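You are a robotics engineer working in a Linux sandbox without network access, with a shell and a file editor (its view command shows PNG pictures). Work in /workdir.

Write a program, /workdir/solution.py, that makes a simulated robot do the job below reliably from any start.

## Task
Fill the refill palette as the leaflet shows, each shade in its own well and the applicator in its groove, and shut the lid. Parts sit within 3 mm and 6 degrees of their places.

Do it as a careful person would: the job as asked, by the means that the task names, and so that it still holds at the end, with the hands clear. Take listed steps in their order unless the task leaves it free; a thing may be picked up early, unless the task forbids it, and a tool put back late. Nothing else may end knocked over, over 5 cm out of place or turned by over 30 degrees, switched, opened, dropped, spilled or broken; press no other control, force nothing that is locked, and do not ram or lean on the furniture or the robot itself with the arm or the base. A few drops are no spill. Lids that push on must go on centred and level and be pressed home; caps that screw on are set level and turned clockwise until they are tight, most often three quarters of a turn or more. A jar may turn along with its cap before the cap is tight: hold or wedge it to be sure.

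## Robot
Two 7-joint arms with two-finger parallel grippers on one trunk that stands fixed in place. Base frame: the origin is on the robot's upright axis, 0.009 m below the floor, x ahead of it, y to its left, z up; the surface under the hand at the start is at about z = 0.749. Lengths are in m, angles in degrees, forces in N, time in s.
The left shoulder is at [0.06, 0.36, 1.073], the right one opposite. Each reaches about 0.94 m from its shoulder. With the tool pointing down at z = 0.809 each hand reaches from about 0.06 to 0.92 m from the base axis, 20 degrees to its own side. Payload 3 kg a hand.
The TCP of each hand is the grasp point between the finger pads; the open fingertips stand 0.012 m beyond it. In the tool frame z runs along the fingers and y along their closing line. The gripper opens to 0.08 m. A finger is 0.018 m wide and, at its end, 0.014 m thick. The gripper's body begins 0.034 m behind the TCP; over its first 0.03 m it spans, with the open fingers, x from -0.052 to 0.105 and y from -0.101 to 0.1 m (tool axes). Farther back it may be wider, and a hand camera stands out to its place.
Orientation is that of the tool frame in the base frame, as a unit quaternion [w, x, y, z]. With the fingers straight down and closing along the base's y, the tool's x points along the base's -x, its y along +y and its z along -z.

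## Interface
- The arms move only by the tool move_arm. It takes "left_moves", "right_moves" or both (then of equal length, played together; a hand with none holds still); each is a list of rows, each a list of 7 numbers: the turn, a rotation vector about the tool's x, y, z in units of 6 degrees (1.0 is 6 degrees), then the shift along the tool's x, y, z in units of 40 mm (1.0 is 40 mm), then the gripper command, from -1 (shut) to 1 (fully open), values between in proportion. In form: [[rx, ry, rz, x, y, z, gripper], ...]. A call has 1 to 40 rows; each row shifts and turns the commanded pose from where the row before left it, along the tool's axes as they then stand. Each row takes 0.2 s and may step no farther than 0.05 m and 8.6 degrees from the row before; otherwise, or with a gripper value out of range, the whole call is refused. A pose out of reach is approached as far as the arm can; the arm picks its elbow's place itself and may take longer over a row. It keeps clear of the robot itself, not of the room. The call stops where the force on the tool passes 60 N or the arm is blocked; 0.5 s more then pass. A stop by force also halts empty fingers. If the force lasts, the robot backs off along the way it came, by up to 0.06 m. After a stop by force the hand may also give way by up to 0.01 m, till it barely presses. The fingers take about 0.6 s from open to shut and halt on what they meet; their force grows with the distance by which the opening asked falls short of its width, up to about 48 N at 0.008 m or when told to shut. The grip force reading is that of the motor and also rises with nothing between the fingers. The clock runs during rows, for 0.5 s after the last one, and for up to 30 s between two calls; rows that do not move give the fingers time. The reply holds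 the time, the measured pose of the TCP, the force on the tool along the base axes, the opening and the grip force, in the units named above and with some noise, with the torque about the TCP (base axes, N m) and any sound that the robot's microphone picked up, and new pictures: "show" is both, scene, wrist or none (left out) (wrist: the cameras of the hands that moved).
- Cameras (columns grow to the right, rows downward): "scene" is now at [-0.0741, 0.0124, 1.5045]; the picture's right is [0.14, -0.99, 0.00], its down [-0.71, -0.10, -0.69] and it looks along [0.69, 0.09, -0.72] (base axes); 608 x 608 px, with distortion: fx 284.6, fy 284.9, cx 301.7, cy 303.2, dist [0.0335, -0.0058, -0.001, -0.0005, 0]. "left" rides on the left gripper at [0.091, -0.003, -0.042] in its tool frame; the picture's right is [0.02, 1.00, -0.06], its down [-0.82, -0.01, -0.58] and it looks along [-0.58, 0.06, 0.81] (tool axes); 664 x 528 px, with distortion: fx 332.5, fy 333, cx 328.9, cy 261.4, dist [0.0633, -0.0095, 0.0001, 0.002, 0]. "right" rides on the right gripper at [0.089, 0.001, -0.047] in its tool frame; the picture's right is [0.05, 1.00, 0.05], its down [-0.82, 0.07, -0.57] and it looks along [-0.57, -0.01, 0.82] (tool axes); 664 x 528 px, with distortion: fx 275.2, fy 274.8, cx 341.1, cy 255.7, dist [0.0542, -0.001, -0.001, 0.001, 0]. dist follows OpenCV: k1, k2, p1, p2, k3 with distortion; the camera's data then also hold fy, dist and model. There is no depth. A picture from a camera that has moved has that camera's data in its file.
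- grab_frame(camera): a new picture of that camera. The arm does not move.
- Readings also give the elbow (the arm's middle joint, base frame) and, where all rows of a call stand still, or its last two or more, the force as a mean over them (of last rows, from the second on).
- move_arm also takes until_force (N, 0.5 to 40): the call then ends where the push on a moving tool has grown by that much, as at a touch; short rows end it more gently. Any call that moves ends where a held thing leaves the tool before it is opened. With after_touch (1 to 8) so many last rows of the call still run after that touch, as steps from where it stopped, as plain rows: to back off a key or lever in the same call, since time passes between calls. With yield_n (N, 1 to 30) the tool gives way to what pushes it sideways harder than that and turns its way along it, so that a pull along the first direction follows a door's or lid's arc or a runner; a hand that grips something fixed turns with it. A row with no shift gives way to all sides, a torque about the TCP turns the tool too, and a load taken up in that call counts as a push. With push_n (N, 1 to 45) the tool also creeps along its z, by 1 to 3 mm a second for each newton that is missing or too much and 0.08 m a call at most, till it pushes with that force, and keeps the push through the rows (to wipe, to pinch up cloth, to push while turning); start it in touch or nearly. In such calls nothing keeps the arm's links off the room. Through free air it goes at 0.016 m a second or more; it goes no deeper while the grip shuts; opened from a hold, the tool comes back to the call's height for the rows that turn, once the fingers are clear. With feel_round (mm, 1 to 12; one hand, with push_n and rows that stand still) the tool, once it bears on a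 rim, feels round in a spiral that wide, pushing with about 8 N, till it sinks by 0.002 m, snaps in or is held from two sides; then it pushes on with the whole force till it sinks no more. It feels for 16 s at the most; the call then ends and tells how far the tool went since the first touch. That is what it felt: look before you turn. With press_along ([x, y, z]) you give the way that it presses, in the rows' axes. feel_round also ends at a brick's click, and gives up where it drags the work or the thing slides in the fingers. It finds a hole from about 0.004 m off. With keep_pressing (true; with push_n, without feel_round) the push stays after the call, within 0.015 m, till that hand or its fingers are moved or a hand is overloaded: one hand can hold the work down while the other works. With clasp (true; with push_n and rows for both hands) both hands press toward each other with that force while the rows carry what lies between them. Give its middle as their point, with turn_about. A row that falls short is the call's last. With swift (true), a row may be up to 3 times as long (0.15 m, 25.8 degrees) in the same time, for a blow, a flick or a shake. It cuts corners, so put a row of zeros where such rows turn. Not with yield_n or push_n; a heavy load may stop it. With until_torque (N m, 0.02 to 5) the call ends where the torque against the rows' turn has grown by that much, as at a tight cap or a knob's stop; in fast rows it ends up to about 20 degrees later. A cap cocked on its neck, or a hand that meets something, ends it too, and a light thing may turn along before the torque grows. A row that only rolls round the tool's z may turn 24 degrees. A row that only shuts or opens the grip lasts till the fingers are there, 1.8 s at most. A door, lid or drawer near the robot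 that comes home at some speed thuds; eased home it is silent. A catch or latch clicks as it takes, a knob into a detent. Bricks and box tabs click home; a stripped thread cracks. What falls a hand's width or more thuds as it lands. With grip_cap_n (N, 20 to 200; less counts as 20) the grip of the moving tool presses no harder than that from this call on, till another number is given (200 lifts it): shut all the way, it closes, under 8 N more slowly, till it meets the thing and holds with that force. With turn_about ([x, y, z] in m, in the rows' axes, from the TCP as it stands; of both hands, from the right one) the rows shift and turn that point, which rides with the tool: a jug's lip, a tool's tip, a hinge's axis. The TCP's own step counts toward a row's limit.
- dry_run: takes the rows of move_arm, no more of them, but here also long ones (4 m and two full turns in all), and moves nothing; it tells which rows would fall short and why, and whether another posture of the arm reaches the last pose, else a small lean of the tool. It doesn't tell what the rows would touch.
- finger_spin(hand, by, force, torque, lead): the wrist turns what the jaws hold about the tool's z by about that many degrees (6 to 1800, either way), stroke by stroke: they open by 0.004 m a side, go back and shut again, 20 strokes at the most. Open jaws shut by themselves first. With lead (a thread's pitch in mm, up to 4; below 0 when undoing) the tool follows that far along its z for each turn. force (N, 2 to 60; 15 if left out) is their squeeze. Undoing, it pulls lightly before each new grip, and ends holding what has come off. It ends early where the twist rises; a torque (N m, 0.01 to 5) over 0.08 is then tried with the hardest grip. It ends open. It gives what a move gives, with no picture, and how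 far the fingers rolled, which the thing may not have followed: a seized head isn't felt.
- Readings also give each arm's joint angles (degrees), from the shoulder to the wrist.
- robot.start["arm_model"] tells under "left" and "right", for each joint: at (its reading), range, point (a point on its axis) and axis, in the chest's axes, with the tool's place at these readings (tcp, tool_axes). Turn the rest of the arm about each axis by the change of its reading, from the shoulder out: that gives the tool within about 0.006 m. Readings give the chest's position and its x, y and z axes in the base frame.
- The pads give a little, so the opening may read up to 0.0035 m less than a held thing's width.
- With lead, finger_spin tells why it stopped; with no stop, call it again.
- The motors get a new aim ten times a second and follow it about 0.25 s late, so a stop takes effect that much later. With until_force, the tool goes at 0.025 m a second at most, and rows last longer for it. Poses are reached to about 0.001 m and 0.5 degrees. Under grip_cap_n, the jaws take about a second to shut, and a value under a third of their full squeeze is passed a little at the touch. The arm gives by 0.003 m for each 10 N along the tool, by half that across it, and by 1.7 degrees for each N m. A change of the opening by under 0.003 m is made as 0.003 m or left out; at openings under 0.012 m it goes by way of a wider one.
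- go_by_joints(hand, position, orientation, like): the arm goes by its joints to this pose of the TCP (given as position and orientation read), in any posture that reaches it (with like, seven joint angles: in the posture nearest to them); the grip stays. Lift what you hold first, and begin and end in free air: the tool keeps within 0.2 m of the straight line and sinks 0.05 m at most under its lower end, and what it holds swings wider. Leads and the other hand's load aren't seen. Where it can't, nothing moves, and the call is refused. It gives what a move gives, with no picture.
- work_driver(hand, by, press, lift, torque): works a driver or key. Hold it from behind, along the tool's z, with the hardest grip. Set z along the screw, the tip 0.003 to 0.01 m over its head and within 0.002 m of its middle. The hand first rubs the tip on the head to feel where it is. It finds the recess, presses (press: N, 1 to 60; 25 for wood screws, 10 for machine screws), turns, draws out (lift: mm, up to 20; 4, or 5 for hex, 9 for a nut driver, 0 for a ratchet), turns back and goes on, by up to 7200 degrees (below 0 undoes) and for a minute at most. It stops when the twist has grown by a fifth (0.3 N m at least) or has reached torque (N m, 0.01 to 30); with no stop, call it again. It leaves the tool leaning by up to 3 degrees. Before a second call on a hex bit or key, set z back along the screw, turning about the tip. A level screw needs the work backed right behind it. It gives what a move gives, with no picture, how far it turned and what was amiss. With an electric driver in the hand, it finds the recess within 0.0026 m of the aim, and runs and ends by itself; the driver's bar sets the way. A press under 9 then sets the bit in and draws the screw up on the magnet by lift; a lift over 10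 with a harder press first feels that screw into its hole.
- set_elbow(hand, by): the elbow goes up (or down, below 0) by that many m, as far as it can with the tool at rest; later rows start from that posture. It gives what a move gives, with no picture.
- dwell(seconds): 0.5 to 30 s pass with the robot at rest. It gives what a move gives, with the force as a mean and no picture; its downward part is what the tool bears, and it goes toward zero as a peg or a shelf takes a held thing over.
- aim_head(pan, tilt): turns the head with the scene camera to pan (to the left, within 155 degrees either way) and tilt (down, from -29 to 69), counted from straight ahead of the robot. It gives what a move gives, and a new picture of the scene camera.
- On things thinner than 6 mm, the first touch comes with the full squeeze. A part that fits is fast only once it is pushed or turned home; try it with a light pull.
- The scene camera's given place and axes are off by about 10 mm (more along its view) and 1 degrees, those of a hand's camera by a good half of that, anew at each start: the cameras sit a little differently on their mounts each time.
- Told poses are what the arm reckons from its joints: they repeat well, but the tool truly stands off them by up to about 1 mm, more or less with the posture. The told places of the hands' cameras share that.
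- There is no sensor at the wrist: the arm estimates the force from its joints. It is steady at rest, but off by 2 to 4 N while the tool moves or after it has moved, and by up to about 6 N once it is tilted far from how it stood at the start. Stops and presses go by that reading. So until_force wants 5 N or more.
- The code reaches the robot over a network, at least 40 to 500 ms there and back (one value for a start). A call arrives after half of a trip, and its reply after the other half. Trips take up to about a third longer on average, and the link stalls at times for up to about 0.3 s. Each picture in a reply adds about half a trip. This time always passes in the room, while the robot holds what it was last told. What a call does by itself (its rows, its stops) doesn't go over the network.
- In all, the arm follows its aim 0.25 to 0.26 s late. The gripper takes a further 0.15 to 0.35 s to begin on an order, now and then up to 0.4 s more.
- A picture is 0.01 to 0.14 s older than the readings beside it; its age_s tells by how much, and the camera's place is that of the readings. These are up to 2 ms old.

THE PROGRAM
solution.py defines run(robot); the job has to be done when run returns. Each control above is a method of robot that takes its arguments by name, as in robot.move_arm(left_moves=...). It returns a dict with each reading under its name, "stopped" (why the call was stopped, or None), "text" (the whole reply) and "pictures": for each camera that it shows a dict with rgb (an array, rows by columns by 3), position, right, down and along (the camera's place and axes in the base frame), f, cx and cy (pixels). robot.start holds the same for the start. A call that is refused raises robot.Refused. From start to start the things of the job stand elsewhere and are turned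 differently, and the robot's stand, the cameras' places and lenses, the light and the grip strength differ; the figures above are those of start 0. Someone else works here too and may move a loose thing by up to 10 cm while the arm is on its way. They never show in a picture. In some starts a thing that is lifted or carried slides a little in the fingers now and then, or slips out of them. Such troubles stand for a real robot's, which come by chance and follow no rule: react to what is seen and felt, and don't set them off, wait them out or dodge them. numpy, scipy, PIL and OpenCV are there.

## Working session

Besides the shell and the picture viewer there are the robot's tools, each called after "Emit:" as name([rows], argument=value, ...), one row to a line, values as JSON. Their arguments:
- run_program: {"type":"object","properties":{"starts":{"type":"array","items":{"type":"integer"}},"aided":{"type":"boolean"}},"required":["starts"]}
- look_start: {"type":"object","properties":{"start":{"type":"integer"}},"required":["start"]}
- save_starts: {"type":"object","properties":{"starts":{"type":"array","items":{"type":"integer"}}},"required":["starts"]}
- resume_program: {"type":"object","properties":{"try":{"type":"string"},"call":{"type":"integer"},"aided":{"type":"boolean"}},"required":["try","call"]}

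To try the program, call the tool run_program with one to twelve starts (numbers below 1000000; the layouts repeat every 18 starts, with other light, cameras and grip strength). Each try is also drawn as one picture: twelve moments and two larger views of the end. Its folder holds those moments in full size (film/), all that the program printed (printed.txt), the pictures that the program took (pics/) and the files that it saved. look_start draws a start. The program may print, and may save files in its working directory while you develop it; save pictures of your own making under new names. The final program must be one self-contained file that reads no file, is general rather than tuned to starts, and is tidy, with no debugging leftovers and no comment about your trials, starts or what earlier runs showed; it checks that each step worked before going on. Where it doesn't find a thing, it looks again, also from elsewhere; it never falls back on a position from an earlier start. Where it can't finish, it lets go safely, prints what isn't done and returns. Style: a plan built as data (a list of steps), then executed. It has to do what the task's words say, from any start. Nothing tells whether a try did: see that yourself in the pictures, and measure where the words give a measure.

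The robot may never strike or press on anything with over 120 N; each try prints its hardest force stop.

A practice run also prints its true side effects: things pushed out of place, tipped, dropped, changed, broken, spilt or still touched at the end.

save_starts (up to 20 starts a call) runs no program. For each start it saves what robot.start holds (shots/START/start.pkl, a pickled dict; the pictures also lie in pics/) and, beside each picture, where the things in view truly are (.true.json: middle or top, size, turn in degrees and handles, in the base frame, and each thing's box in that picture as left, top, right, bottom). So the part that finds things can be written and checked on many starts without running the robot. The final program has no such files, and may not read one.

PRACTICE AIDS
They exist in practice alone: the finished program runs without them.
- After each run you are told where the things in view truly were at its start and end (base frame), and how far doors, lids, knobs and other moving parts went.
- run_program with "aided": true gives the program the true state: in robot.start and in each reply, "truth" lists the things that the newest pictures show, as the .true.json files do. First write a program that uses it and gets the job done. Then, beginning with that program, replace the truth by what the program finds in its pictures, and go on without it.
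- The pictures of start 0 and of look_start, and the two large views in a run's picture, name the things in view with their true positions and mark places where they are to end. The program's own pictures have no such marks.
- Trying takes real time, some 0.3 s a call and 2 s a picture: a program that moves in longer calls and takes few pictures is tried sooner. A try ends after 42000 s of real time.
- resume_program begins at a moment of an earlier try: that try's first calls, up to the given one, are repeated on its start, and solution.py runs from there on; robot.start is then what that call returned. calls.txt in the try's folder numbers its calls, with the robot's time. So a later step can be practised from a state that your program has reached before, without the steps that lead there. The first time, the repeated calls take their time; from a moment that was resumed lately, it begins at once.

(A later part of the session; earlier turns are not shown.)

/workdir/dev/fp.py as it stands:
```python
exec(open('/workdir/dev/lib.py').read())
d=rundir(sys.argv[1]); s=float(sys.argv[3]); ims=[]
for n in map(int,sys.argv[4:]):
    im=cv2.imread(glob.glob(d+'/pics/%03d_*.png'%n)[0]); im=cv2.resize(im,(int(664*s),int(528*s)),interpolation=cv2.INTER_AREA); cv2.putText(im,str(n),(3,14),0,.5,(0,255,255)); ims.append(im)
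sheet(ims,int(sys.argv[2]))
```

View /workdir/dev/a.png

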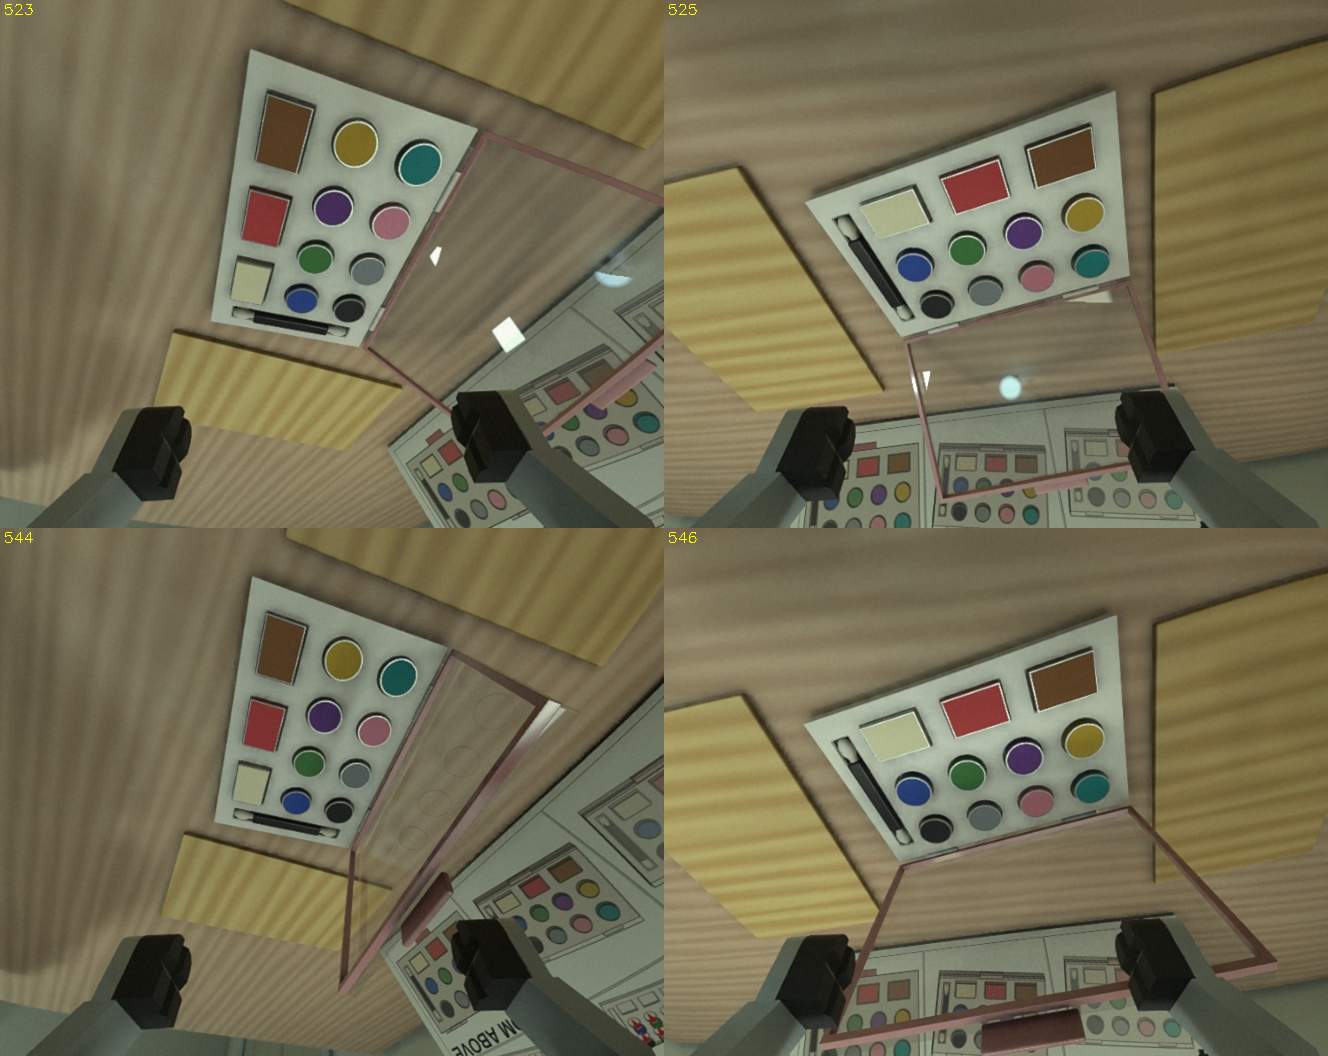

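Emit:
run_program(starts=[144,145,154,155,156,157,158,159,160,7004,52110,90013])

```text
start 144: the program ran to its end; ended at 1235 s after 679 calls; force stops 0; side effects: none; picture: runs/034_start144/film.png
truly, at the start (base frame, m): refill palette middle [0.674, 0.0, 0.755], turned 6.0 degrees; eyeshadow refill middle [0.588, -0.184, 0.762], turned 170.0 degrees; eyeshadow refill middle [0.561, 0.355, 0.755], turned 33.0 degrees; eyeshadow refill middle [0.516, -0.183, 0.755], turned -45.0 degrees; eyeshadow refill middle [0.71, 0.136, 0.762], turned 112.0 degrees; eyeshadow refill middle [0.739, -0.205, 0.762], turned 10.0 degrees; eyeshadow refill middle [0.621, 0.27, 0.762], turned -91.0 degrees; eyeshadow refill middle [0.68, 0.22, 0.762], turned 112.0 degrees; eyeshadow refill middle [0.651, -0.256, 0.762], turned 102.0 degrees; bronzer refill middle [0.801, 0.277, 0.755], turned 18.0 degrees; blush refill middle [0.666, -0.188, 0.762], turned -101.0 degrees; highlighter refill middle [0.586, 0.177, 0.762], turned -53.0 degrees; applicator middle [0.741, -0.291, 0.761], turned 72.0 degrees; refill palette lid middle [0.659, 0.132, 0.8], turned to 140.0 degrees (shut 0.0, open 140.0); shade board middle [0.653, 0.214, 0.752], turned -109.0 degrees; shade board middle [0.646, -0.233, 0.752], turned -101.0 degrees
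truly, at the end (base frame, m): refill palette middle [0.672, -0.004, 0.755], turned 7.0 degrees; eyeshadow refill middle [0.594, 0.03, 0.761], turned 177.0 degrees; eyeshadow refill middle [0.637, 0.034, 0.761], turned 34.0 degrees; eyeshadow refill middle [0.679, 0.039, 0.761], turned -41.0 degrees; eyeshadow refill middle [0.721, 0.044, 0.761], turned 107.0 degrees; eyeshadow refill middle [0.6, -0.012, 0.761], turned 15.0 degrees; eyeshadow refill middle [0.642, -0.007, 0.761], turned -85.0 degrees; eyeshadow refill middle [0.684, -0.002, 0.761], turned -136.0 degrees; eyeshadow refill middle [0.725, 0.003, 0.761], turned 108.0 degrees; bronzer refill middle [0.611, -0.054, 0.761], turned 7.0 degrees; blush refill middle [0.668, -0.047, 0.761], turned -173.0 degrees; highlighter refill middle [0.724, -0.041, 0.761], turned 7.0 degrees; applicator middle [0.756, 0.007, 0.76], turned 7.0 degrees
truly, parts that move: refill palette lid turns from 0 (shut) to 140 (open) degrees: 140 at the start, -0 to 140 on the way, -0 at the end
seat eyeshadow 4: there is no room to take it
seat oblong refill 3: stopped in row 7 (left hand): the held thing left the tool
seat oblong refill 3: oblong refill 3 is no longer where it was
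seat oblong refill 3: there is no room to take it
seat oblong refill 3: it is no longer where it was
The palette is filled and its lid is shut.

start 145: the program ran to its end; ended at 839 s after 505 calls; force stops 0; side effects: none; picture: runs/034_start145/film.png
truly, at the start (base frame, m): refill palette middle [0.629, 0.086, 0.747], turned -86.0 degrees; eyeshadow refill middle [0.711, 0.332, 0.754], turned -42.0 degrees; eyeshadow refill middle [0.656, -0.144, 0.754], turned 77.0 degrees; eyeshadow refill middle [0.726, -0.14, 0.754], turned 114.0 degrees; eyeshadow refill middle [0.587, 0.295, 0.754], turned -21.0 degrees; eyeshadow refill middle [0.641, 0.355, 0.754], turned -77.0 degrees; eyeshadow refill middle [0.541, -0.161, 0.754], turned -180.0 degrees; eyeshadow refill middle [0.6, 0.385, 0.754], turned 163.0 degrees; eyeshadow refill middle [0.585, -0.199, 0.747], turned 137.0 degrees; bronzer refill middle [0.789, 0.259, 0.754], turned -71.0 degrees; blush refill middle [0.623, 0.27, 0.754], turned -98.0 degrees; highlighter refill middle [0.671, -0.054, 0.754], turned 1.0 degrees; applicator middle [0.708, -0.193, 0.753], turned 26.0 degrees; refill palette lid middle [0.762, 0.094, 0.792], turned to 140.0 degrees (shut 0.0, open 140.0); shade board middle [0.684, 0.308, 0.744], turned -111.0 degrees; shade board middle [0.626, -0.117, 0.744], turned -96.0 degrees
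truly, at the end (base frame, m): refill palette middle [0.629, 0.079, 0.747], turned -86.0 degrees; eyeshadow refill middle [0.665, 0.155, 0.753], turned -39.0 degrees; eyeshadow refill middle [0.669, 0.112, 0.753], turned 64.0 degrees; eyeshadow refill middle [0.672, 0.07, 0.753], turned 117.0 degrees; eyeshadow refill middle [0.675, 0.027, 0.753], turned -20.0 degrees; eyeshadow refill middle [0.623, 0.152, 0.753], turned -70.0 degrees; eyeshadow refill middle [0.626, 0.11, 0.753], turned -176.0 degrees; eyeshadow refill middle [0.629, 0.067, 0.753], turned 158.0 degrees; eyeshadow refill middle [0.633, 0.024, 0.753], turned 142.0 degrees; bronzer refill middle [0.581, 0.142, 0.753], turned -86.0 degrees; blush refill middle [0.586, 0.085, 0.753], turned -86.0 degrees; highlighter refill middle [0.59, 0.028, 0.753], turned 94.0 degrees; applicator middle [0.634, -0.006, 0.752], turned -86.0 degrees
truly, parts that move: refill palette lid turns from 0 (shut) to 140 (open) degrees: 140 at the start, -0 to 140 on the way, -0 at the end
The palette is filled and its lid is shut.

start 154: the program ran to its end; ended at 1236 s after 643 calls; force stops 0; side effects: none; picture: runs/034_start154/film.png
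truly, at the start (base frame, m): refill palette middle [0.644, -0.031, 0.754], turned -70.0 degrees; eyeshadow refill middle [0.572, -0.232, 0.758], turned 5.0 degrees; eyeshadow refill middle [0.564, 0.179, 0.76], turned -89.0 degrees; eyeshadow refill middle [0.687, 0.146, 0.76], turned -168.0 degrees; eyeshadow refill middle [0.651, 0.256, 0.76], turned 160.0 degrees; eyeshadow refill middle [0.642, -0.278, 0.76], turned 123.0 degrees; eyeshadow refill middle [0.638, -0.21, 0.76], turned 42.0 degrees; eyeshadow refill middle [0.774, -0.26, 0.76], turned -162.0 degrees; eyeshadow refill middle [0.74, 0.148, 0.76], turned 161.0 degrees; highlighter refill middle [0.789, -0.138, 0.754], turned 176.0 degrees; blush refill middle [0.559, 0.104, 0.754], turned -137.0 degrees; bronzer refill middle [0.604, 0.275, 0.76], turned -168.0 degrees; applicator middle [0.759, -0.3, 0.759], turned -159.0 degrees; shade board middle [0.669, 0.21, 0.751], turned -106.0 degrees; refill palette lid middle [0.763, 0.012, 0.797], turned to 140.0 degrees (shut 0.0, open 140.0); shade board middle [0.706, -0.247, 0.751], turned -83.0 degrees
truly, at the end (base frame, m): refill palette middle [0.642, -0.034, 0.754], turned -69.0 degrees; eyeshadow refill middle [0.654, 0.046, 0.76], turned 117.0 degrees; eyeshadow refill middle [0.669, 0.008, 0.76], turned -78.0 degrees; eyeshadow refill middle [0.684, -0.03, 0.76], turned -175.0 degrees; eyeshadow refill middle [0.699, -0.068, 0.76], turned 162.0 degrees; eyeshadow refill middle [0.617, 0.031, 0.76], turned 115.0 degrees; eyeshadow refill middle [0.632, -0.007, 0.76], turned 46.0 degrees; eyeshadow refill middle [0.647, -0.044, 0.76], turned -141.0 degrees; eyeshadow refill middle [0.662, -0.082, 0.76], turned 123.0 degrees; highlighter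 refill middle [0.582, 0.009, 0.76], turned 111.0 degrees; blush refill middle [0.601, -0.04, 0.76], turned -68.0 degrees; bronzer refill middle [0.621, -0.091, 0.76], turned 111.0 degrees; applicator middle [0.671, -0.11, 0.761], turned -68.0 degrees
truly, parts that move: refill palette lid turns from 0 (shut) to 140 (open) degrees: 140 at the start, -0 to 140 on the way, -0 at the end
seat eyeshadow 2: eyeshadow 2 does not lie flat in its seat
seat eyeshadow 5: eyeshadow 5 is no longer where it was
seat applicator: applicator does not lie flat in its seat
seat applicator: the fingers did not close on it
seat applicator: the fingers did not close on it
The palette is filled and its lid is shut.

start 155: the program ran to its end; ended at 1108 s after 572 calls; force stops 0; side effects: none; picture: runs/034_start155/film.png
truly, at the start (base frame, m): refill palette middle [0.593, 0.057, 0.744], turned -93.0 degrees; eyeshadow refill middle [0.649, 0.254, 0.75], turned 24.0 degrees; eyeshadow refill middle [0.509, 0.324, 0.75], turned -127.0 degrees; eyeshadow refill middle [0.702, 0.318, 0.75], turned 48.0 degrees; eyeshadow refill middle [0.511, -0.189, 0.75], turned -86.0 degrees; eyeshadow refill middle [0.756, -0.072, 0.744], turned 24.0 degrees; eyeshadow refill middle [0.613, -0.173, 0.75], turned -49.0 degrees; eyeshadow refill middle [0.669, 0.208, 0.75], turned -102.0 degrees; eyeshadow refill middle [0.524, -0.132, 0.75], turned -121.0 degrees; bronzer refill middle [0.578, 0.211, 0.75], turned 36.0 degrees; blush refill middle [0.682, -0.13, 0.75], turned 131.0 degrees; highlighter refill middle [0.65, 0.303, 0.75], turned -22.0 degrees; applicator middle [0.691, -0.227, 0.749], turned 143.0 degrees; shade board middle [0.614, 0.265, 0.74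], turned -85.0 degrees; shade board middle [0.635, -0.172, 0.74], turned -91.0 degrees; refill palette lid middle [0.733, 0.05, 0.791], turned to 140.0 degrees (shut 0.0, open 140.0)
truly, at the end (base frame, m): refill palette middle [0.59, 0.053, 0.744], turned -93.0 degrees; eyeshadow refill middle [0.639, 0.128, 0.75], turned 49.0 degrees; eyeshadow refill middle [0.637, 0.084, 0.75], turned -130.0 degrees; eyeshadow refill middle [0.634, 0.039, 0.75], turned 46.0 degrees; eyeshadow refill middle [0.632, -0.006, 0.75], turned -88.0 degrees; eyeshadow refill middle [0.594, 0.13, 0.75], turned -36.0 degrees; eyeshadow refill middle [0.592, 0.085, 0.75], turned -36.0 degrees; eyeshadow refill middle [0.59, 0.041, 0.75], turned -104.0 degrees; eyeshadow refill middle [0.588, -0.004, 0.75], turned -123.0 degrees; bronzer refill middle [0.548, 0.125, 0.75], turned 87.0 degrees; blush refill middle [0.545, 0.065, 0.75], turned -92.0 degrees; highlighter refill middle [0.543, 0.005, 0.75], turned 87.0 degrees; applicator middle [0.585, -0.036, 0.749], turned 88.0 degrees
truly, parts that move: refill palette lid turns from 0 (shut) to 140 (open) degrees: 140 at the start, -0 to 140 on the way, -0 at the end
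seat eyeshadow 2: stopped in row 6 (left hand): the held thing left the tool
seat eyeshadow 5: stopped in row 7 (right hand): the held thing left the tool
swing lid 10: the lid did not follow the hand
The palette is filled and its lid is shut.

start 156: the program ran to its end; ended at 1161 s after 629 calls; force stops 0; side effects: none; picture: runs/034_start156/film.png
truly, at the start (base frame, m): refill palette middle [0.652, -0.038, 0.739], turned -92.0 degrees; eyeshadow refill middle [0.706, -0.176, 0.744], turned 103.0 degrees; eyeshadow refill middle [0.551, 0.227, 0.739], turned 143.0 degrees; eyeshadow refill middle [0.669, 0.262, 0.744], turned -126.0 degrees; eyeshadow refill middle [0.878, -0.113, 0.739], turned -13.0 degrees; eyeshadow refill middle [0.869, -0.195, 0.744], turned -146.0 degrees; eyeshadow refill middle [0.817, 0.182, 0.744], turned -8.0 degrees; eyeshadow refill middle [0.643, 0.117, 0.739], turned -47.0 degrees; eyeshadow refill middle [0.83, -0.251, 0.744], turned -44.0 degrees; bronzer refill middle [0.803, 0.252, 0.744], turned -58.0 degrees; blush refill middle [0.769, -0.166, 0.744], turned -136.0 degrees; highlighter refill middle [0.71, 0.196, 0.744], turned -6.0 degrees; applicator middle [0.766, -0.249, 0.744], turned -159.0 degrees; refill palette lid middle [0.784, -0.043, 0.783], turned to 140.0 degrees (shut 0.0, open 140.0); shade board middle [0.775, -0.227, 0.735], turned -80.0 degrees; shade board middle [0.711, 0.207, 0.735], turned -91.0 degrees
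truly, at the end (base frame, m): refill palette middle [0.642, -0.041, 0.739], turned -94.0 degrees; eyeshadow refill middle [0.689, 0.028, 0.745], turned 84.0 degrees; eyeshadow refill middle [0.686, -0.015, 0.745], turned 138.0 degrees; eyeshadow refill middle [0.683, -0.057, 0.745], turned -130.0 degrees; eyeshadow refill middle [0.68, -0.099, 0.745], turned -47.0 degrees; eyeshadow refill middle [0.647, 0.031, 0.745], turned -155.0 degrees; eyeshadow refill middle [0.644, -0.012, 0.745], turned -12.0 degrees; eyeshadow refill middle [0.641, -0.054, 0.745], turned -52.0 degrees; eyeshadow refill middle [0.638, -0.096, 0.745], turned -50.0 degrees; bronzer refill middle [0.604, 0.027, 0.745], turned -94.0 degrees; blush refill middle [0.6, -0.029, 0.745], turned 86.0 degrees; highlighter refill middle [0.596, -0.085, 0.745], turned 86.0 degrees; applicator middle [0.636, -0.126, 0.744], turned 86.0 degrees
truly, parts that move: refill palette lid turns from 0 (shut) to 140 (open) degrees: 140 at the start, -0 to 140 on the way, -0 at the end
The palette is filled and its lid is shut.

start 157: the program ran to its end; ended at 1031 s after 574 calls; force stops 0; side effects: none; picture: runs/034_start157/film.png
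truly, at the start (base frame, m): refill palette middle [0.669, 0.025, 0.742], turned -87.0 degrees; eyeshadow refill middle [0.573, -0.125, 0.742], turned 96.0 degrees; eyeshadow refill middle [0.613, 0.319, 0.742], turned 177.0 degrees; eyeshadow refill middle [0.814, 0.15, 0.742], turned -103.0 degrees; eyeshadow refill middle [0.79, 0.259, 0.747], turned -63.0 degrees; eyeshadow refill middle [0.749, 0.296, 0.747], turned -177.0 degrees; eyeshadow refill middle [0.836, -0.165, 0.747], turned -43.0 degrees; eyeshadow refill middle [0.708, -0.114, 0.747], turned 82.0 degrees; eyeshadow refill middle [0.803, -0.1, 0.747], turned -105.0 degrees; highlighter refill middle [0.645, -0.125, 0.747], turned 47.0 degrees; blush refill middle [0.621, 0.185, 0.747], turned 44.0 degrees; bronzer refill middle [0.69, 0.254, 0.747], turned -48.0 degrees; applicator middle [0.616, -0.216, 0.747], turned 136.0 degrees; shade board middle [0.712, 0.247, 0.739], turned -84.0 degrees; refill palette lid middle [0.796, 0.031, 0.785], turned to 140.0 degrees (shut 0.0, open 140.0); shade board middle [0.726, -0.16, 0.739], turned -89.0 degrees
truly, at the end (base frame, m): refill palette middle [0.667, 0.024, 0.742], turned -87.0 degrees; eyeshadow refill middle [0.705, 0.095, 0.747], turned 97.0 degrees; eyeshadow refill middle [0.707, 0.055, 0.747], turned -139.0 degrees; eyeshadow refill middle [0.709, 0.014, 0.747], turned 15.0 degrees; eyeshadow refill middle [0.71, -0.027, 0.747], turned -59.0 degrees; eyeshadow refill middle [0.664, 0.094, 0.747], turned -175.0 degrees; eyeshadow refill middle [0.665, 0.053, 0.747], turned -41.0 degrees; eyeshadow refill middle [0.667, 0.012, 0.747], turned 70.0 degrees; eyeshadow refill middle [0.67, -0.029, 0.747], turned -117.0 degrees; highlighter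 refill middle [0.624, 0.085, 0.747], turned 92.0 degrees; blush refill middle [0.625, 0.031, 0.747], turned -87.0 degrees; bronzer refill middle [0.629, -0.023, 0.747], turned -87.0 degrees; applicator middle [0.671, -0.058, 0.747], turned 92.0 degrees
truly, parts that move: refill palette lid turns from 0 (shut) to 140 (open) degrees: 140 at the start, -0 to 140 on the way, -0 at the end
seat eyeshadow 2: stopped in row 11 (left hand): the held thing left the tool
seat oblong refill 3: stopped in row 5 (left hand): the held thing left the tool
The palette is filled and its lid is shut.

start 158: the program ran to its end; ended at 856 s after 534 calls; force stops 0; side effects: none; picture: runs/034_start158/film.png
truly, at the start (base frame, m): refill palette middle [0.68, -0.085, 0.75], turned -67.0 degrees; eyeshadow refill middle [0.728, 0.219, 0.756], turned 105.0 degrees; eyeshadow refill middle [0.846, -0.191, 0.756], turned -114.0 degrees; eyeshadow refill middle [0.732, -0.281, 0.756], turned 81.0 degrees; eyeshadow refill middle [0.616, -0.214, 0.75], turned 146.0 degrees; eyeshadow refill middle [0.554, 0.119, 0.756], turned -7.0 degrees; eyeshadow refill middle [0.796, 0.116, 0.75], turned 7.0 degrees; eyeshadow refill middle [0.658, -0.285, 0.756], turned 50.0 degrees; eyeshadow refill middle [0.634, 0.062, 0.756], turned 119.0 degrees; bronzer refill middle [0.766, 0.25, 0.756], turned -96.0 degrees; blush refill middle [0.72, 0.11, 0.756], turned -156.0 degrees; highlighter refill middle [0.766, -0.231, 0.756], turned -154.0 degrees; applicator middle [0.825, -0.272, 0.755], turned 109.0 degrees; shade board middle [0.675, 0.146, 0.747], turned -59.0 degrees; shade board middle [0.75, -0.274, 0.747], turned -64.0 degrees; refill palette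 lid middle [0.804, -0.031, 0.796], turned to 140.0 degrees (shut 0.0, open 140.0)
truly, at the end (base frame, m): refill palette middle [0.647, -0.091, 0.75], turned -69.0 degrees; eyeshadow refill middle [0.66, -0.006, 0.756], turned 97.0 degrees; eyeshadow refill middle [0.676, -0.047, 0.756], turned -92.0 degrees; eyeshadow refill middle [0.691, -0.087, 0.756], turned 87.0 degrees; eyeshadow refill middle [0.708, -0.127, 0.756], turned 137.0 degrees; eyeshadow refill middle [0.62, -0.022, 0.756], turned -5.0 degrees; eyeshadow refill middle [0.635, -0.063, 0.756], turned -2.0 degrees; eyeshadow refill middle [0.651, -0.103, 0.756], turned 41.0 degrees; eyeshadow refill middle [0.667, -0.143, 0.756], turned 126.0 degrees; bronzer refill middle [0.582, -0.045, 0.756], turned -69.0 degrees; blush refill middle [0.603, -0.098, 0.756], turned 112.0 degrees; highlighter refill middle [0.624, -0.152, 0.756], turned 112.0 degrees; applicator middle [0.678, -0.172, 0.755], turned 111.0 degrees
truly, parts that move: refill palette lid turns from 0 (shut) to 140 (open) degrees: 140 at the start, -0 to 140 on the way, -0 at the end
The palette is filled and its lid is shut.

start 159: the program ran to its end; ended at 899 s after 493 calls; force stops 0; side effects: none; picture: runs/034_start159/film.png
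truly, at the start (base frame, m): refill palette middle [0.634, 0.143, 0.742], turned 82.0 degrees; eyeshadow refill middle [0.656, -0.121, 0.748], turned -11.0 degrees; eyeshadow refill middle [0.713, 0.518, 0.742], turned -143.0 degrees; eyeshadow refill middle [0.724, -0.125, 0.748], turned -5.0 degrees; eyeshadow refill middle [0.778, 0.309, 0.748], turned -21.0 degrees; eyeshadow refill middle [0.797, 0.241, 0.742], turned 144.0 degrees; eyeshadow refill middle [0.664, 0.011, 0.742], turned -27.0 degrees; eyeshadow refill middle [0.597, 0.016, 0.742], turned -47.0 degrees; eyeshadow refill middle [0.859, 0.228, 0.742], turned 160.0 degrees; highlighter refill middle [0.737, -0.038, 0.748], turned 166.0 degrees; blush refill middle [0.656, 0.29, 0.748], turned 95.0 degrees; bronzer refill middle [0.908, 0.383, 0.742], turned 170.0 degrees; applicator middle [0.768, -0.151, 0.747], turned 25.0 degrees; refill palette lid middle [0.508, 0.16, 0.785], turned to 140.0 degrees (shut 0.0, open 140.0); shade board middle [0.663, -0.086, 0.739], turned -101.0 degrees; shade board middle [0.74, 0.354, 0.739], turned -88.0 degrees
truly, at the end (base frame, m): refill palette middle [0.642, 0.143, 0.742], turned 83.0 degrees; eyeshadow refill middle [0.594, 0.078, 0.748], turned -2.0 degrees; eyeshadow refill middle [0.598, 0.119, 0.748], turned -150.0 degrees; eyeshadow refill middle [0.603, 0.159, 0.748], turned 108.0 degrees; eyeshadow refill middle [0.608, 0.199, 0.748], turned -29.0 degrees; eyeshadow refill middle [0.634, 0.074, 0.748], turned 138.0 degrees; eyeshadow refill middle [0.638, 0.114, 0.748], turned -19.0 degrees; eyeshadow refill middle [0.643, 0.154, 0.748], turned -54.0 degrees; eyeshadow refill middle [0.648, 0.195, 0.748], turned 136.0 degrees; highlighter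 refill middle [0.675, 0.075, 0.748], turned 83.0 degrees; blush refill middle [0.681, 0.129, 0.748], turned 83.0 degrees; bronzer refill middle [0.688, 0.183, 0.748], turned 83.0 degrees; applicator middle [0.652, 0.223, 0.747], turned 84.0 degrees
truly, parts that move: refill palette lid turns from 0 (shut) to 140 (open) degrees: 140 at the start, -0 to 140 on the way, -0 at the end
The palette is filled and its lid is shut.

start 160: the program ran to its end; ended at 1057 s after 551 calls; force stops 0; side effects: none; picture: runs/034_start160/film.png
truly, at the start (base frame, m): refill palette middle [0.605, -0.218, 0.746], turned -111.0 degrees; eyeshadow refill middle [0.674, -0.051, 0.752], turned -109.0 degrees; eyeshadow refill middle [0.71, -0.425, 0.752], turned -36.0 degrees; eyeshadow refill middle [0.575, -0.451, 0.752], turned 140.0 degrees; eyeshadow refill middle [0.498, -0.439, 0.752], turned 26.0 degrees; eyeshadow refill middle [0.73, -0.034, 0.752], turned -162.0 degrees; eyeshadow refill middle [0.637, 0.065, 0.752], turned -148.0 degrees; eyeshadow refill middle [0.611, -0.381, 0.752], turned 57.0 degrees; eyeshadow refill middle [0.792, 0.043, 0.752], turned 160.0 degrees; bronzer refill middle [0.732, 0.081, 0.752], turned 173.0 degrees; blush refill middle [0.839, -0.016, 0.752], turned 45.0 degrees; highlighter refill middle [0.676, -0.403, 0.752], turned 68.0 degrees; applicator middle [0.754, -0.475, 0.749], turned -118.0 degrees; shade board middle [0.617, -0.418, 0.743], turned -94.0 degrees; refill palette lid middle [0.724, -0.264, 0.789], turned to 140.0 degrees (shut 0.0, open 140.0); shade board middle [0.73, 0.014, 0.743], turned -91.0 degrees
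truly, at the end (base frame, m): refill palette middle [0.609, -0.217, 0.746], turned -112.0 degrees; eyeshadow refill middle [0.672, -0.167, 0.752], turned -143.0 degrees; eyeshadow refill middle [0.657, -0.205, 0.752], turned -133.0 degrees; eyeshadow refill middle [0.642, -0.242, 0.752], turned 147.0 degrees; eyeshadow refill middle [0.627, -0.28, 0.752], turned 23.0 degrees; eyeshadow refill middle [0.634, -0.152, 0.752], turned -153.0 degrees; eyeshadow refill middle [0.619, -0.19, 0.752], turned -154.0 degrees; eyeshadow refill middle [0.604, -0.228, 0.752], turned 57.0 degrees; eyeshadow refill middle [0.589, -0.266, 0.752], turned 140.0 degrees; bronzer refill middle [0.594, -0.143, 0.752], turned -112.0 degrees; blush refill middle [0.574, -0.194, 0.752], turned 68.0 degrees; highlighter refill middle [0.554, -0.244, 0.752], turned 68.0 degrees; applicator middle [0.578, -0.293, 0.751], turned -112.0 degrees; shade board middle [0.617, -0.418, 0.743], turned -94.0 degrees
truly, parts that move: refill palette lid turns from 0 (shut) to 140 (open) degrees: 140 at the start, -0 to 140 on the way, -0 at the end
seat oblong refill 2: there is no room to take it
seat oblong refill 2: stopped in row 8 (right hand): the held thing left the tool
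The palette is filled and its lid is shut.

start 7004: the program ran to its end; ended at 931 s after 496 calls; force stops 0; side effects: none; picture: runs/034_start7004/film.png
truly, at the start (base frame, m): refill palette middle [0.603, -0.145, 0.75], turned -99.0 degrees; eyeshadow refill middle [0.759, -0.009, 0.756], turned -73.0 degrees; eyeshadow refill middle [0.577, 0.131, 0.756], turned 97.0 degrees; eyeshadow refill middle [0.488, -0.303, 0.753], turned -11.0 degrees; eyeshadow refill middle [0.56, -0.323, 0.756], turned 66.0 degrees; eyeshadow refill middle [0.561, -0.374, 0.756], turned 122.0 degrees; eyeshadow refill middle [0.704, 0.111, 0.756], turned -123.0 degrees; eyeshadow refill middle [0.658, -0.013, 0.75], turned -56.0 degrees; eyeshadow refill middle [0.685, -0.303, 0.756], turned 55.0 degrees; bronzer refill middle [0.61, -0.318, 0.756], turned 35.0 degrees; blush refill middle [0.755, 0.077, 0.756], turned 14.0 degrees; highlighter refill middle [0.648, 0.073, 0.756], turned -171.0 degrees; applicator middle [0.734, -0.427, 0.754], turned 3.0 degrees; shade board middle [0.676, 0.072, 0.747], turned -112.0 degrees; shade board middle [0.597, -0.366, 0.747], turned -83.0 degrees; refill palette lid middle [0.728, -0.165, 0.792], turned to 140.0 degrees (shut 0.0, open 140.0)
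truly, at the end (base frame, m): refill palette middle [0.602, -0.146, 0.75], turned -97.0 degrees; eyeshadow refill middle [0.65, -0.082, 0.756], turned -81.0 degrees; eyeshadow refill middle [0.645, -0.122, 0.756], turned 90.0 degrees; eyeshadow refill middle [0.64, -0.162, 0.756], turned -3.0 degrees; eyeshadow refill middle [0.636, -0.203, 0.756], turned 59.0 degrees; eyeshadow refill middle [0.611, -0.077, 0.756], turned 132.0 degrees; eyeshadow refill middle [0.606, -0.117, 0.756], turned -129.0 degrees; eyeshadow refill middle [0.601, -0.158, 0.756], turned -49.0 degrees; eyeshadow refill middle [0.596, -0.197, 0.756], turned 64.0 degrees; bronzer refill middle [0.569, -0.079, 0.756], turned 83.0 degrees; blush refill middle [0.563, -0.132, 0.756], turned 83.0 degrees; highlighter refill middle [0.556, -0.186, 0.756], turned -97.0 degrees; applicator middle [0.593, -0.226, 0.755], turned -97.0 degrees; shade board middle [0.597, -0.366, 0.747], turned -83.0 degrees
truly, parts that move: refill palette lid turns from 0 (shut) to 140 (open) degrees: 140 at the start, -0 to 140 on the way, -0 at the end
seat applicator: applicator is no longer where it was
The palette is filled and its lid is shut.

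start 52110: the program ran to its end; ended at 1300 s after 611 calls; force stops 0; side effects: none; picture: runs/034_start52110/film.png
truly, at the start (base frame, m): refill palette middle [0.674, 0.001, 0.755], turned 7.0 degrees; eyeshadow refill middle [0.588, -0.184, 0.762], turned 170.0 degrees; eyeshadow refill middle [0.561, 0.356, 0.755], turned 33.0 degrees; eyeshadow refill middle [0.516, -0.182, 0.755], turned -45.0 degrees; eyeshadow refill middle [0.71, 0.137, 0.762], turned 112.0 degrees; eyeshadow refill middle [0.739, -0.204, 0.762], turned 10.0 degrees; eyeshadow refill middle [0.621, 0.27, 0.762], turned -91.0 degrees; eyeshadow refill middle [0.68, 0.221, 0.762], turned 113.0 degrees; eyeshadow refill middle [0.651, -0.255, 0.762], turned 102.0 degrees; bronzer refill middle [0.801, 0.277, 0.755], turned 18.0 degrees; blush refill middle [0.666, -0.187, 0.762], turned -101.0 degrees; highlighter refill middle [0.586, 0.177, 0.762], turned -53.0 degrees; applicator middle [0.741, -0.29, 0.761], turned 72.0 degrees; refill palette lid middle [0.659, 0.132, 0.8], turned to 140.0 degrees (shut 0.0, open 140.0); shade board middle [0.646, -0.232, 0.752], turned -101.0 degrees; shade board middle [0.653, 0.214, 0.752], turned -109.0 degrees
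truly, at the end (base frame, m): refill palette middle [0.682, -0.01, 0.755], turned 11.0 degrees; eyeshadow refill middle [0.602, 0.019, 0.761], turned -177.0 degrees; eyeshadow refill middle [0.644, 0.027, 0.761], turned 29.0 degrees; eyeshadow refill middle [0.686, 0.034, 0.761], turned -33.0 degrees; eyeshadow refill middle [0.727, 0.042, 0.761], turned 107.0 degrees; eyeshadow refill middle [0.61, -0.023, 0.761], turned 23.0 degrees; eyeshadow refill middle [0.652, -0.015, 0.761], turned -81.0 degrees; eyeshadow refill middle [0.694, -0.007, 0.761], turned 78.0 degrees; eyeshadow refill middle [0.735, 0.001, 0.761], turned 114.0 degrees; bronzer refill middle [0.625, -0.064, 0.761], turned 11.0 degrees; blush refill middle [0.681, -0.054, 0.761], turned -169.0 degrees; highlighter refill middle [0.736, -0.043, 0.761], turned 11.0 degrees; applicator middle [0.765, 0.007, 0.76], turned -170.0 degrees
truly, parts that move: refill palette lid turns from 0 (shut) to 140 (open) degrees: 140 at the start, -0 to 140 on the way, -0 at the end
seat eyeshadow 1: eyeshadow 1 is no longer where it was
seat eyeshadow 4: there is no room to take it
The palette is filled and its lid is shut.

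start 90013: the program ran to its end; ended at 876 s after 515 calls; force stops 0; side effects: none; picture: runs/034_start90013/film.png
truly, at the start (base frame, m): refill palette middle [0.669, 0.025, 0.742], turned -87.0 degrees; eyeshadow refill middle [0.573, -0.125, 0.742], turned 96.0 degrees; eyeshadow refill middle [0.613, 0.319, 0.742], turned 176.0 degrees; eyeshadow refill middle [0.814, 0.15, 0.742], turned -103.0 degrees; eyeshadow refill middle [0.79, 0.259, 0.747], turned -63.0 degrees; eyeshadow refill middle [0.749, 0.296, 0.747], turned -177.0 degrees; eyeshadow refill middle [0.836, -0.165, 0.747], turned -43.0 degrees; eyeshadow refill middle [0.708, -0.114, 0.747], turned 82.0 degrees; eyeshadow refill middle [0.803, -0.1, 0.747], turned -105.0 degrees; highlighter refill middle [0.645, -0.125, 0.747], turned 47.0 degrees; blush refill middle [0.621, 0.185, 0.747], turned 44.0 degrees; bronzer refill middle [0.69, 0.254, 0.747], turned -48.0 degrees; applicator middle [0.616, -0.216, 0.747], turned 136.0 degrees; shade board middle [0.726, -0.16, 0.739], turned -89.0 degrees; shade board middle [0.712, 0.247, 0.739], turned -84.0 degrees; refill palette lid middle [0.796, 0.031, 0.785], turned to 140.0 degrees (shut 0.0, open 140.0)
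truly, at the end (base frame, m): refill palette middle [0.665, 0.017, 0.742], turned -88.0 degrees; eyeshadow refill middle [0.704, 0.089, 0.747], turned 97.0 degrees; eyeshadow refill middle [0.705, 0.048, 0.747], turned 180.0 degrees; eyeshadow refill middle [0.706, 0.007, 0.747], turned -77.0 degrees; eyeshadow refill middle [0.707, -0.034, 0.747], turned -62.0 degrees; eyeshadow refill middle [0.664, 0.087, 0.747], turned -176.0 degrees; eyeshadow refill middle [0.665, 0.047, 0.747], turned -33.0 degrees; eyeshadow refill middle [0.665, 0.006, 0.747], turned 69.0 degrees; eyeshadow refill middle [0.667, -0.035, 0.747], turned -118.0 degrees; highlighter refill middle [0.623, 0.08, 0.747], turned 92.0 degrees; blush refill middle [0.624, 0.025, 0.747], turned 92.0 degrees; bronzer refill middle [0.626, -0.029, 0.747], turned -88.0 degrees; applicator middle [0.669, -0.064, 0.747], turned 92.0 degrees
truly, parts that move: refill palette lid turns from 0 (shut) to 140 (open) degrees: 140 at the start, -0 to 140 on the way, -0 at the end
The palette is filled and its lid is shut.
```

```bash
cd /workdir && ls runs/034_start154/pics/*.png | tail -62 | xargs -n1 basename | sed 's/.png//' | tr '\n' ' '; cat runs/034_start154/printed.txt; ls runs/034_start154
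```

```text
437_left 439_left 441_left 443_left 449_left 457_left 466_left 468_left 470_left 475_right 477_right 479_right 485_right 494_right 503_right 505_right 507_right 509_right 511_right 513_right 517_right 524_right 533_right 535_right 537_right 540_right 542_right 544_right 547_right 555_right 557_right 559_right 561_right 563_right 566_right 574_right 576_right 579_right 581_right 583_right 587_right 597_right 599_right 601_right 604_right 613_right 620_right 622_right 624_right 626_right 628_right 630_right 632_right 634_right 636_right 638_right 654_left 656_left 668_left 670_left 684_right 686_right seat eyeshadow 2: eyeshadow 2 does not lie flat in its seat
seat eyeshadow 5: eyeshadow 5 is no longer where it was
seat applicator: applicator does not lie flat in its seat
seat applicator: the fingers did not close on it
seat applicator: the fingers did not close on it
The palette is filled and its lid is shut.
calls.txt
film
film.png
pics
printed.txt
solution.py
```

```bash
cd /workdir && cat src/f_parts.py
```

```text
# ---------------------------------------------------------------- finding the parts

HANDLE_HALF_LENGTH = 34 * MM
TIP_DISTANCE = 41 * MM
BOARD = 6 * MM
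RIM = 0.7 * MM
LEAST_SHINE = 0.1
COLOUR_PLAY = 0.7
LEVEL_SPREAD = 4 * MM, 4 * MM, 0.1 * MM, 0, 0, 6
STANDING_SPREAD = 3 * MM, 3 * MM, 1.5 * MM, 0, 0, 6
FREE_SPREAD = 4 * MM, 4 * MM, 3 * MM, 8, 8, 6


def real_colour(drawn):
    """A part's colour against the palette, from its paler colour against the leaflet's paper."""
    return 1.6 * drawn - 0.2 * drawn.mean(-1, keepdims=True) + 0.13


def face_outline(scene, shape):
    """The outline of a pan's shade, or of the top of the applicator's handle, in the part's frame."""
    half = np.minimum(shape.half, HANDLE_HALF_LENGTH) * scene.scale
    points, outward = rim_points(half - RIM, 2 * MM, shape is ROUND)
    return points + [0, 0, half[2] - 0.3 * MM], outward


def outline_in(view, scene, shape, matrix):
    """What shows of a part as an edge: a lying pan's rim, both ends of a standing one, or the handle's contour."""
    points, outward = face_outline(scene, shape)
    eye = within(matrix, view.camera[:3, 3])
    if shape is STICK:
        return handle_contour(scene, matrix, eye)
    if matrix[2, 2] > 0.5:
        return points, outward
    points, outward = np.vstack([points, points * [1, 1, -1]]), np.vstack([outward, outward])
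    shown = (((eye - points) * outward).sum(1) > 0) | (eye[2] / points[:, 2] > 1)
    return points[shown], outward[shown]


def handle_contour(scene, matrix, eye):
    """The contour of the black handle from an eye in its frame; in the groove, the shadow there adds to it."""
    top, outward = face_outline(scene, STICK)
    ends = outward[:, :1] != 0
    low = top * np.where(ends, [1, 0.5, 0.4], [1, 1, -1])
    placed = carried(matrix, low)
    sunk = np.maximum(scene.palette[2] - placed[:, 2:], 0) * scene.over_base(placed)[:, None]
    low += sunk * ([0, 0, 1] + outward / 3)
    top_slope, low_slope = [((edge - eye) * outward).sum(1) / (eye - edge)[:, 2] for edge in (top, low)]
    contour = np.where((low_slope > top_slope)[:, None], low, top)
    weights = np.where(ends[:, 0], 3, 1)
    return np.repeat(contour, weights, 0), np.repeat(outward, weights, 0)


def face_colours(scene, views, shape, matrix):
    """The colour on top of a would-be part, and by how much it stands out; a handle needs white tips for that."""
    points, outward = face_outline(scene, shape)
    inside = carried(matrix, np.vstack([points * [0.3, 0.3, 1], points * [0.6, 0.6, 1]]))
    colour = known_median(np.vstack([view.colours(inside) - view.arm.white for view in views]))
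    around = carried(matrix, points + outward * 6 * MM)
    gaps = np.array([colour_gap(view.colours(around), known_median(view.colours(inside))) for view in views])
    gaps = np.fmax.reduce(gaps)
    contrast = np.percentile(np.append(gaps[np.isfinite(gaps)], 0), 30)
    if shape is STICK:
        tips = carried(matrix, np.array([[-1, 0, 0], [1, 0, 0]]) * TIP_DISTANCE * scene.scale)
        light = np.fmax.reduce([(view.colours(tips) - view.arm.white) @ WHITENESS for view in views])
        contrast *= not (light < colour @ WHITENESS / 2).any()
    return colour, contrast


def fit_part(scene, views, shape, matrix, spread, lie=FACE_UP):
    """A part's upright frame, drawn onto its edges by moves along and about its axes, and the share that fits."""
    spread = np.multiply(spread, [1, 1, 1, shape is not STICK, 1, shape is not ROUND or lie is not FACE_UP])
    outlines = {view: outline_in(view, scene, shape, matrix @ lie) for view in views}
    measure, reach = (rise_in_light, 5 * MM) if shape is STICK else (first_change, 3.5 * MM)
    change, share, _ = trace(outlines, measure, reach, lambda trial: matrix @ frames(trial) @ lie,
                             np.zeros(6), spread, tolerance=2)
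    return matrix @ frames(change), share


def rim_shine(scene, views, part, matrix):
    """How far the near edge of one end of a pan outshines its shade; only the face has a metal rim."""
    points, outward = face_outline(scene, part.shape)
    channel, shines = part.colour.argmin(), []
    for view in views:
        sight = unit(within(matrix, view.camera[:3, 3]) - points)
        steps = np.linspace(-3.5, 3.5, 29) * MM / view.pixel_size(matrix)
        light = view.profiles(*view.across(matrix, (points, outward)), steps)[..., channel]
        ridge = light[:, 8:-8].max(1) - np.maximum(light[:, :5].max(1), light[:, -5:].max(1))
        ridge = ridge[np.isfinite(ridge) & ((sight * outward).sum(1) > 0.15) & (sight[:, 2] > 0.15)]
        if len(ridge) > 5:
            shines.append(np.percentile(ridge, 80))
    return np.mean(shines) / max(-part.colour[channel], 0.2) if shines else LEAST_SHINE


def measure_lying(scene, views, part):
    """A part that lies flat or perched near its last place: the share of its outline that fits, its pose and lie."""
    shape, place = part.shape, part.last_place[:2]
    sightings = search_parts(scene, views, (place - 18 * MM, place + 18 * MM))
    sighting = min(sightings, key=lambda option: option.doubt(part), default=None)
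    if not sighting or sighting.doubt(part) > 1.4:
        return 0, None, FACE_UP
    sight = np.mean([view.camera[:3, 3] for view in views], 0) - sighting.pose[:3]
    heights = scene.table + shape.half[2] * scene.scale + np.arange(4) * BOARD

    def level_fits(pose):
        guesses = [frame(*pose[:3] + sight / sight[2] * (height - pose[2]), yaw=pose[5]) for height in heights]
        return [fit_part(scene, views, shape, guess, LEVEL_SPREAD) for guess in guesses]

    free, share = best_fit(fit_part(scene, views, shape, level, FREE_SPREAD) for level, _ in level_fits(sighting.pose))
    level, level_share = best_fit(level_fits(poses_of(free)))
    perched = level_share < share - 0.1 and tilt_of(poses_of(free)) > 0.75 * np.degrees(BOARD / (2 * shape.half[0]))
    face_down = part.tumbled and shape is not STICK and rim_shine(scene, views, part, free) < LEAST_SHINE
    return share, poses_of(free if perched else level), FACE_DOWN if face_down else FACE_UP


def measure_standing(scene, views, part):
    """A pan that stands on its edge near its last place: the share of its outline that fits, its pose and lie."""
    shape = part.shape
    offsets = np.vstack([plane_grid((-0.018, -0.018), (0.019, 0.019), layers * BOARD, 2 * MM).reshape(-1, 3)
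                         for layers in range(3)])
    options = []
    for lie, yaw in product((ON_SIDE,) if shape is ROUND else (ON_SIDE, ON_END), range(0, 180, 10)):
        upright = frame(*part.last_place[:2], scene.table + scene.half(replace(part, lie=lie))[2], yaw=yaw)
        scores, gaps = 0, []
        for view in views:
            outline = outline_in(view, scene, shape, upright @ lie)
            step = view.across(upright @ lie, outline)[1] * 1.3 * MM / view.pixel_size(upright)
            pixels = view.project(carried(upright @ lie, outline[0]) + offsets[:, None])
            change = colour_gap(sampled(view.colour, pixels + step), sampled(view.colour, pixels - step))
            scores += np.nan_to_num(np.tanh(change / 0.15)).mean(1)
            gaps.append(colour_gap(view.colours(upright[:3, 3] + offsets) - view.arm.white, part.colour))
        scores *= known_median(np.array(gaps)) < COLOUR_PLAY
        options.append((scores.max(), frame(*offsets[scores.argmax()]) @ upright, lie))
    options.sort(key=lambda option: -option[0])
    fits = [(*fit_part(scene, views, shape, upright, STANDING_SPREAD, lie), lie)
            for score, upright, lie in options[:4] if score]
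    if not fits:
        return 0, None, FACE_UP
    upright, share, lie = best_fit(fits)
    upright = max(upright, upright @ frame(yaw=180), key=lambda way: rim_shine(scene, views, part, way @ lie))
    return share, poses_of(upright), lie


def measure_part(scene, views, part):
    """From close views: the share of a part's outline that fits, its exact pose, and how it lies."""
    lying = measure_lying(scene, views, part)
    if part.shape is STICK or lying[0] > 0.85:
        return lying
    return max(lying, measure_standing(scene, views, part), key=lambda option: option[0])


@dataclass
class Sighting:
    """Something with the outline of a part: how well that matches, its colour, and how it stands out."""
    shape: Shape
    pose: np.ndarray
    match: float
    colour: np.ndarray
    contrast: float

    def doubt(self, part):
        """Below 1 where this can be the part."""
        if self.shape is not part.shape or np.isnan(self.colour).any():
            return 9
        return np.linalg.norm([colour_gap(self.colour, part.colour) / 0.55, max(0.75 - self.match, 0) / 0.55,
                               max(0.15 - self.contrast, 0) / 0.1])


def edge_field(scene, views, grid):
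    """The direction of colour edges on a level grid, as a doubled angle, where the views agree on it."""
    total, weights = np.zeros((*grid.shape[:2], 2), np.float32), np.full(grid.shape[:2], 1e-3, np.float32)
    for view in views:
        dy, dx = np.gradient(blurred(view.colours(grid), 0.6), axis=(0, 1))
        xx, yy, xy = (dx * dx).sum(-1), (dy * dy).sum(-1), (dx * dy).sum(-1)
        away = view.camera[:3, 3] - grid
        weight = np.isfinite(xx + yy) * np.minimum(away[..., 2] / np.linalg.norm(away, axis=-1) ** 3, 15)
        total += np.nan_to_num(np.stack([xx - yy, 2 * xy], -1) * (weight / (xx + yy + 0.003))[..., None])
        weights += weight
    return cv2.GaussianBlur(total / weights[..., None], (0, 0), 0.7)


def search_parts(scene, views, area):
    """Sightings of whatever has the outline of a part in an area."""
    step, reach = 1.5 * MM, 27
    grids = [plane_grid(area[0] - reach * step, area[1] + reach * step, scene.palette[2] + layers * BOARD, step)
             for layers in (0, 1, 2)]
    fields = [edge_field(scene, views, grid) for grid in grids]
    grids = np.array(grids)[:, reach:-reach, reach:-reach]
    on_sheet = within(scene.leaflet, grids)
    possible = (on_sheet[..., 2] > 0) | (np.abs(on_sheet[..., 0]) > LEAFLET_HALF[0] * scene.leaflet_scale)
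    possible[0] &= ~scene.over_base(grids[0], 3 * MM)
    sightings = []
    for shape, yaw_step in (ROUND, 180), (OBLONG, 10), (STICK, 4):
        points, outward = face_outline(scene, shape)
        best, layer, yaws = np.zeros((3, *possible[0].shape))
        for yaw in range(0, 180, yaw_step):
            cells = np.rint(carried(frame(yaw=yaw), points)[:, :2] / step).astype(int) + reach
            doubled = 2 * (np.arctan2(outward[:, 1], outward[:, 0]) + np.radians(yaw))
            template = np.zeros((2 * reach + 1, 2 * reach + 1, 2), np.float32)
            np.add.at(template, (cells[:, 1], cells[:, 0]), np.column_stack([np.cos(doubled), np.sin(doubled)]))
            for index, field in enumerate(fields):
                scores = cv2.matchTemplate(field, template, cv2.TM_CCORR) * possible[index] / len(points)
                better = scores > best
                best[better], layer[better], yaws[better] = scores[better], index, yaw
        peaks = np.argwhere((best == cv2.dilate(best, np.ones((13, 13)))) & (best > 0.2))
        for row, column in sorted(peaks, key=lambda peak: -best[tuple(peak)])[:30]:
            top = grids[int(layer[row, column]), row, column]
            pose = raised([*top, 0, 0, yaws[row, column]], -ROUND.half[2] * scene.scale)
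            nearest = sorted([view for view in views if np.isfinite(view.colours(top[None])).all()] or views,
                             key=lambda view: np.linalg.norm(view.camera[:3, 3] - top))[:4]
            colour, contrast = face_colours(scene, nearest, shape, frames(pose))
            sightings.append(Sighting(shape, pose, best[row, column], colour, contrast))
    return sightings


def identify(scene, sightings, most_doubt):
    """Give the parts whose pose is not known the sightings that suit them best."""
    lost = [part for part in scene.parts if part.pose is None]
    known = [part for part in scene.parts if part.pose is not None]
    fresh = [sighting for sighting in sightings
             if not any(scene.part_solid(part).distance(sighting.pose[:3]) < 0
                        and colour_gap(sighting.colour, part.colour) < 0.4 for part in known)]
    doubts = np.full((len(lost), len(fresh) + len(lost)), most_doubt)
    for (row, part), (column, sighting) in product(enumerate(lost), enumerate(fresh)):
        doubts[row, column] = sighting.doubt(part)
    for row, column in zip(*linear_sum_assignment(doubts)):
        if doubts[row, column] < most_doubt:
            lost[row].pose, lost[row].lie = fresh[column].pose, FACE_UP


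def shift_seen(scene, views, part, matrix):
    """How far a part lies from where it should, by its farthest point; infinite if it isn't there."""
    found, share = fit_part(scene, views, part.shape, matrix, LEVEL_SPREAD, part.lie if part.standing else FACE_UP)
    colour, _ = face_colours(scene, views, part.shape, found)
    points = face_outline(scene, part.shape)[0]
    if share > 0.45 and (part.standing or colour_gap(colour, part.colour) < COLOUR_PLAY):
        return np.linalg.norm(carried(found, points) - carried(matrix, points), axis=1).max()
    return np.inf


def lies_in_seat(scene, views, part):
    """Whether close views show a part face up in the middle of its seat and down on its floor."""
    seat = scene.seat_frame(part)
    found, share = fit_part(scene, views, part.shape, seat, FREE_SPREAD)
    colour, _ = face_colours(scene, views, part.shape, found)
    if part.tumbled and part.shape is not STICK and rim_shine(scene, views, part, found) < LEAST_SHINE / 3:
        return False
    off = np.linalg.norm(found[:3, 3] - seat[:3, 3])
    return share > 0.7 and off < 2.6 * MM and colour_gap(colour, part.colour) < COLOUR_PLAY
```

```bash
cd /workdir && python dev/fp.py 034_start154 3 0.66 485 494 503 535 559 581 599 622 634
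```

```text
(no output)
```

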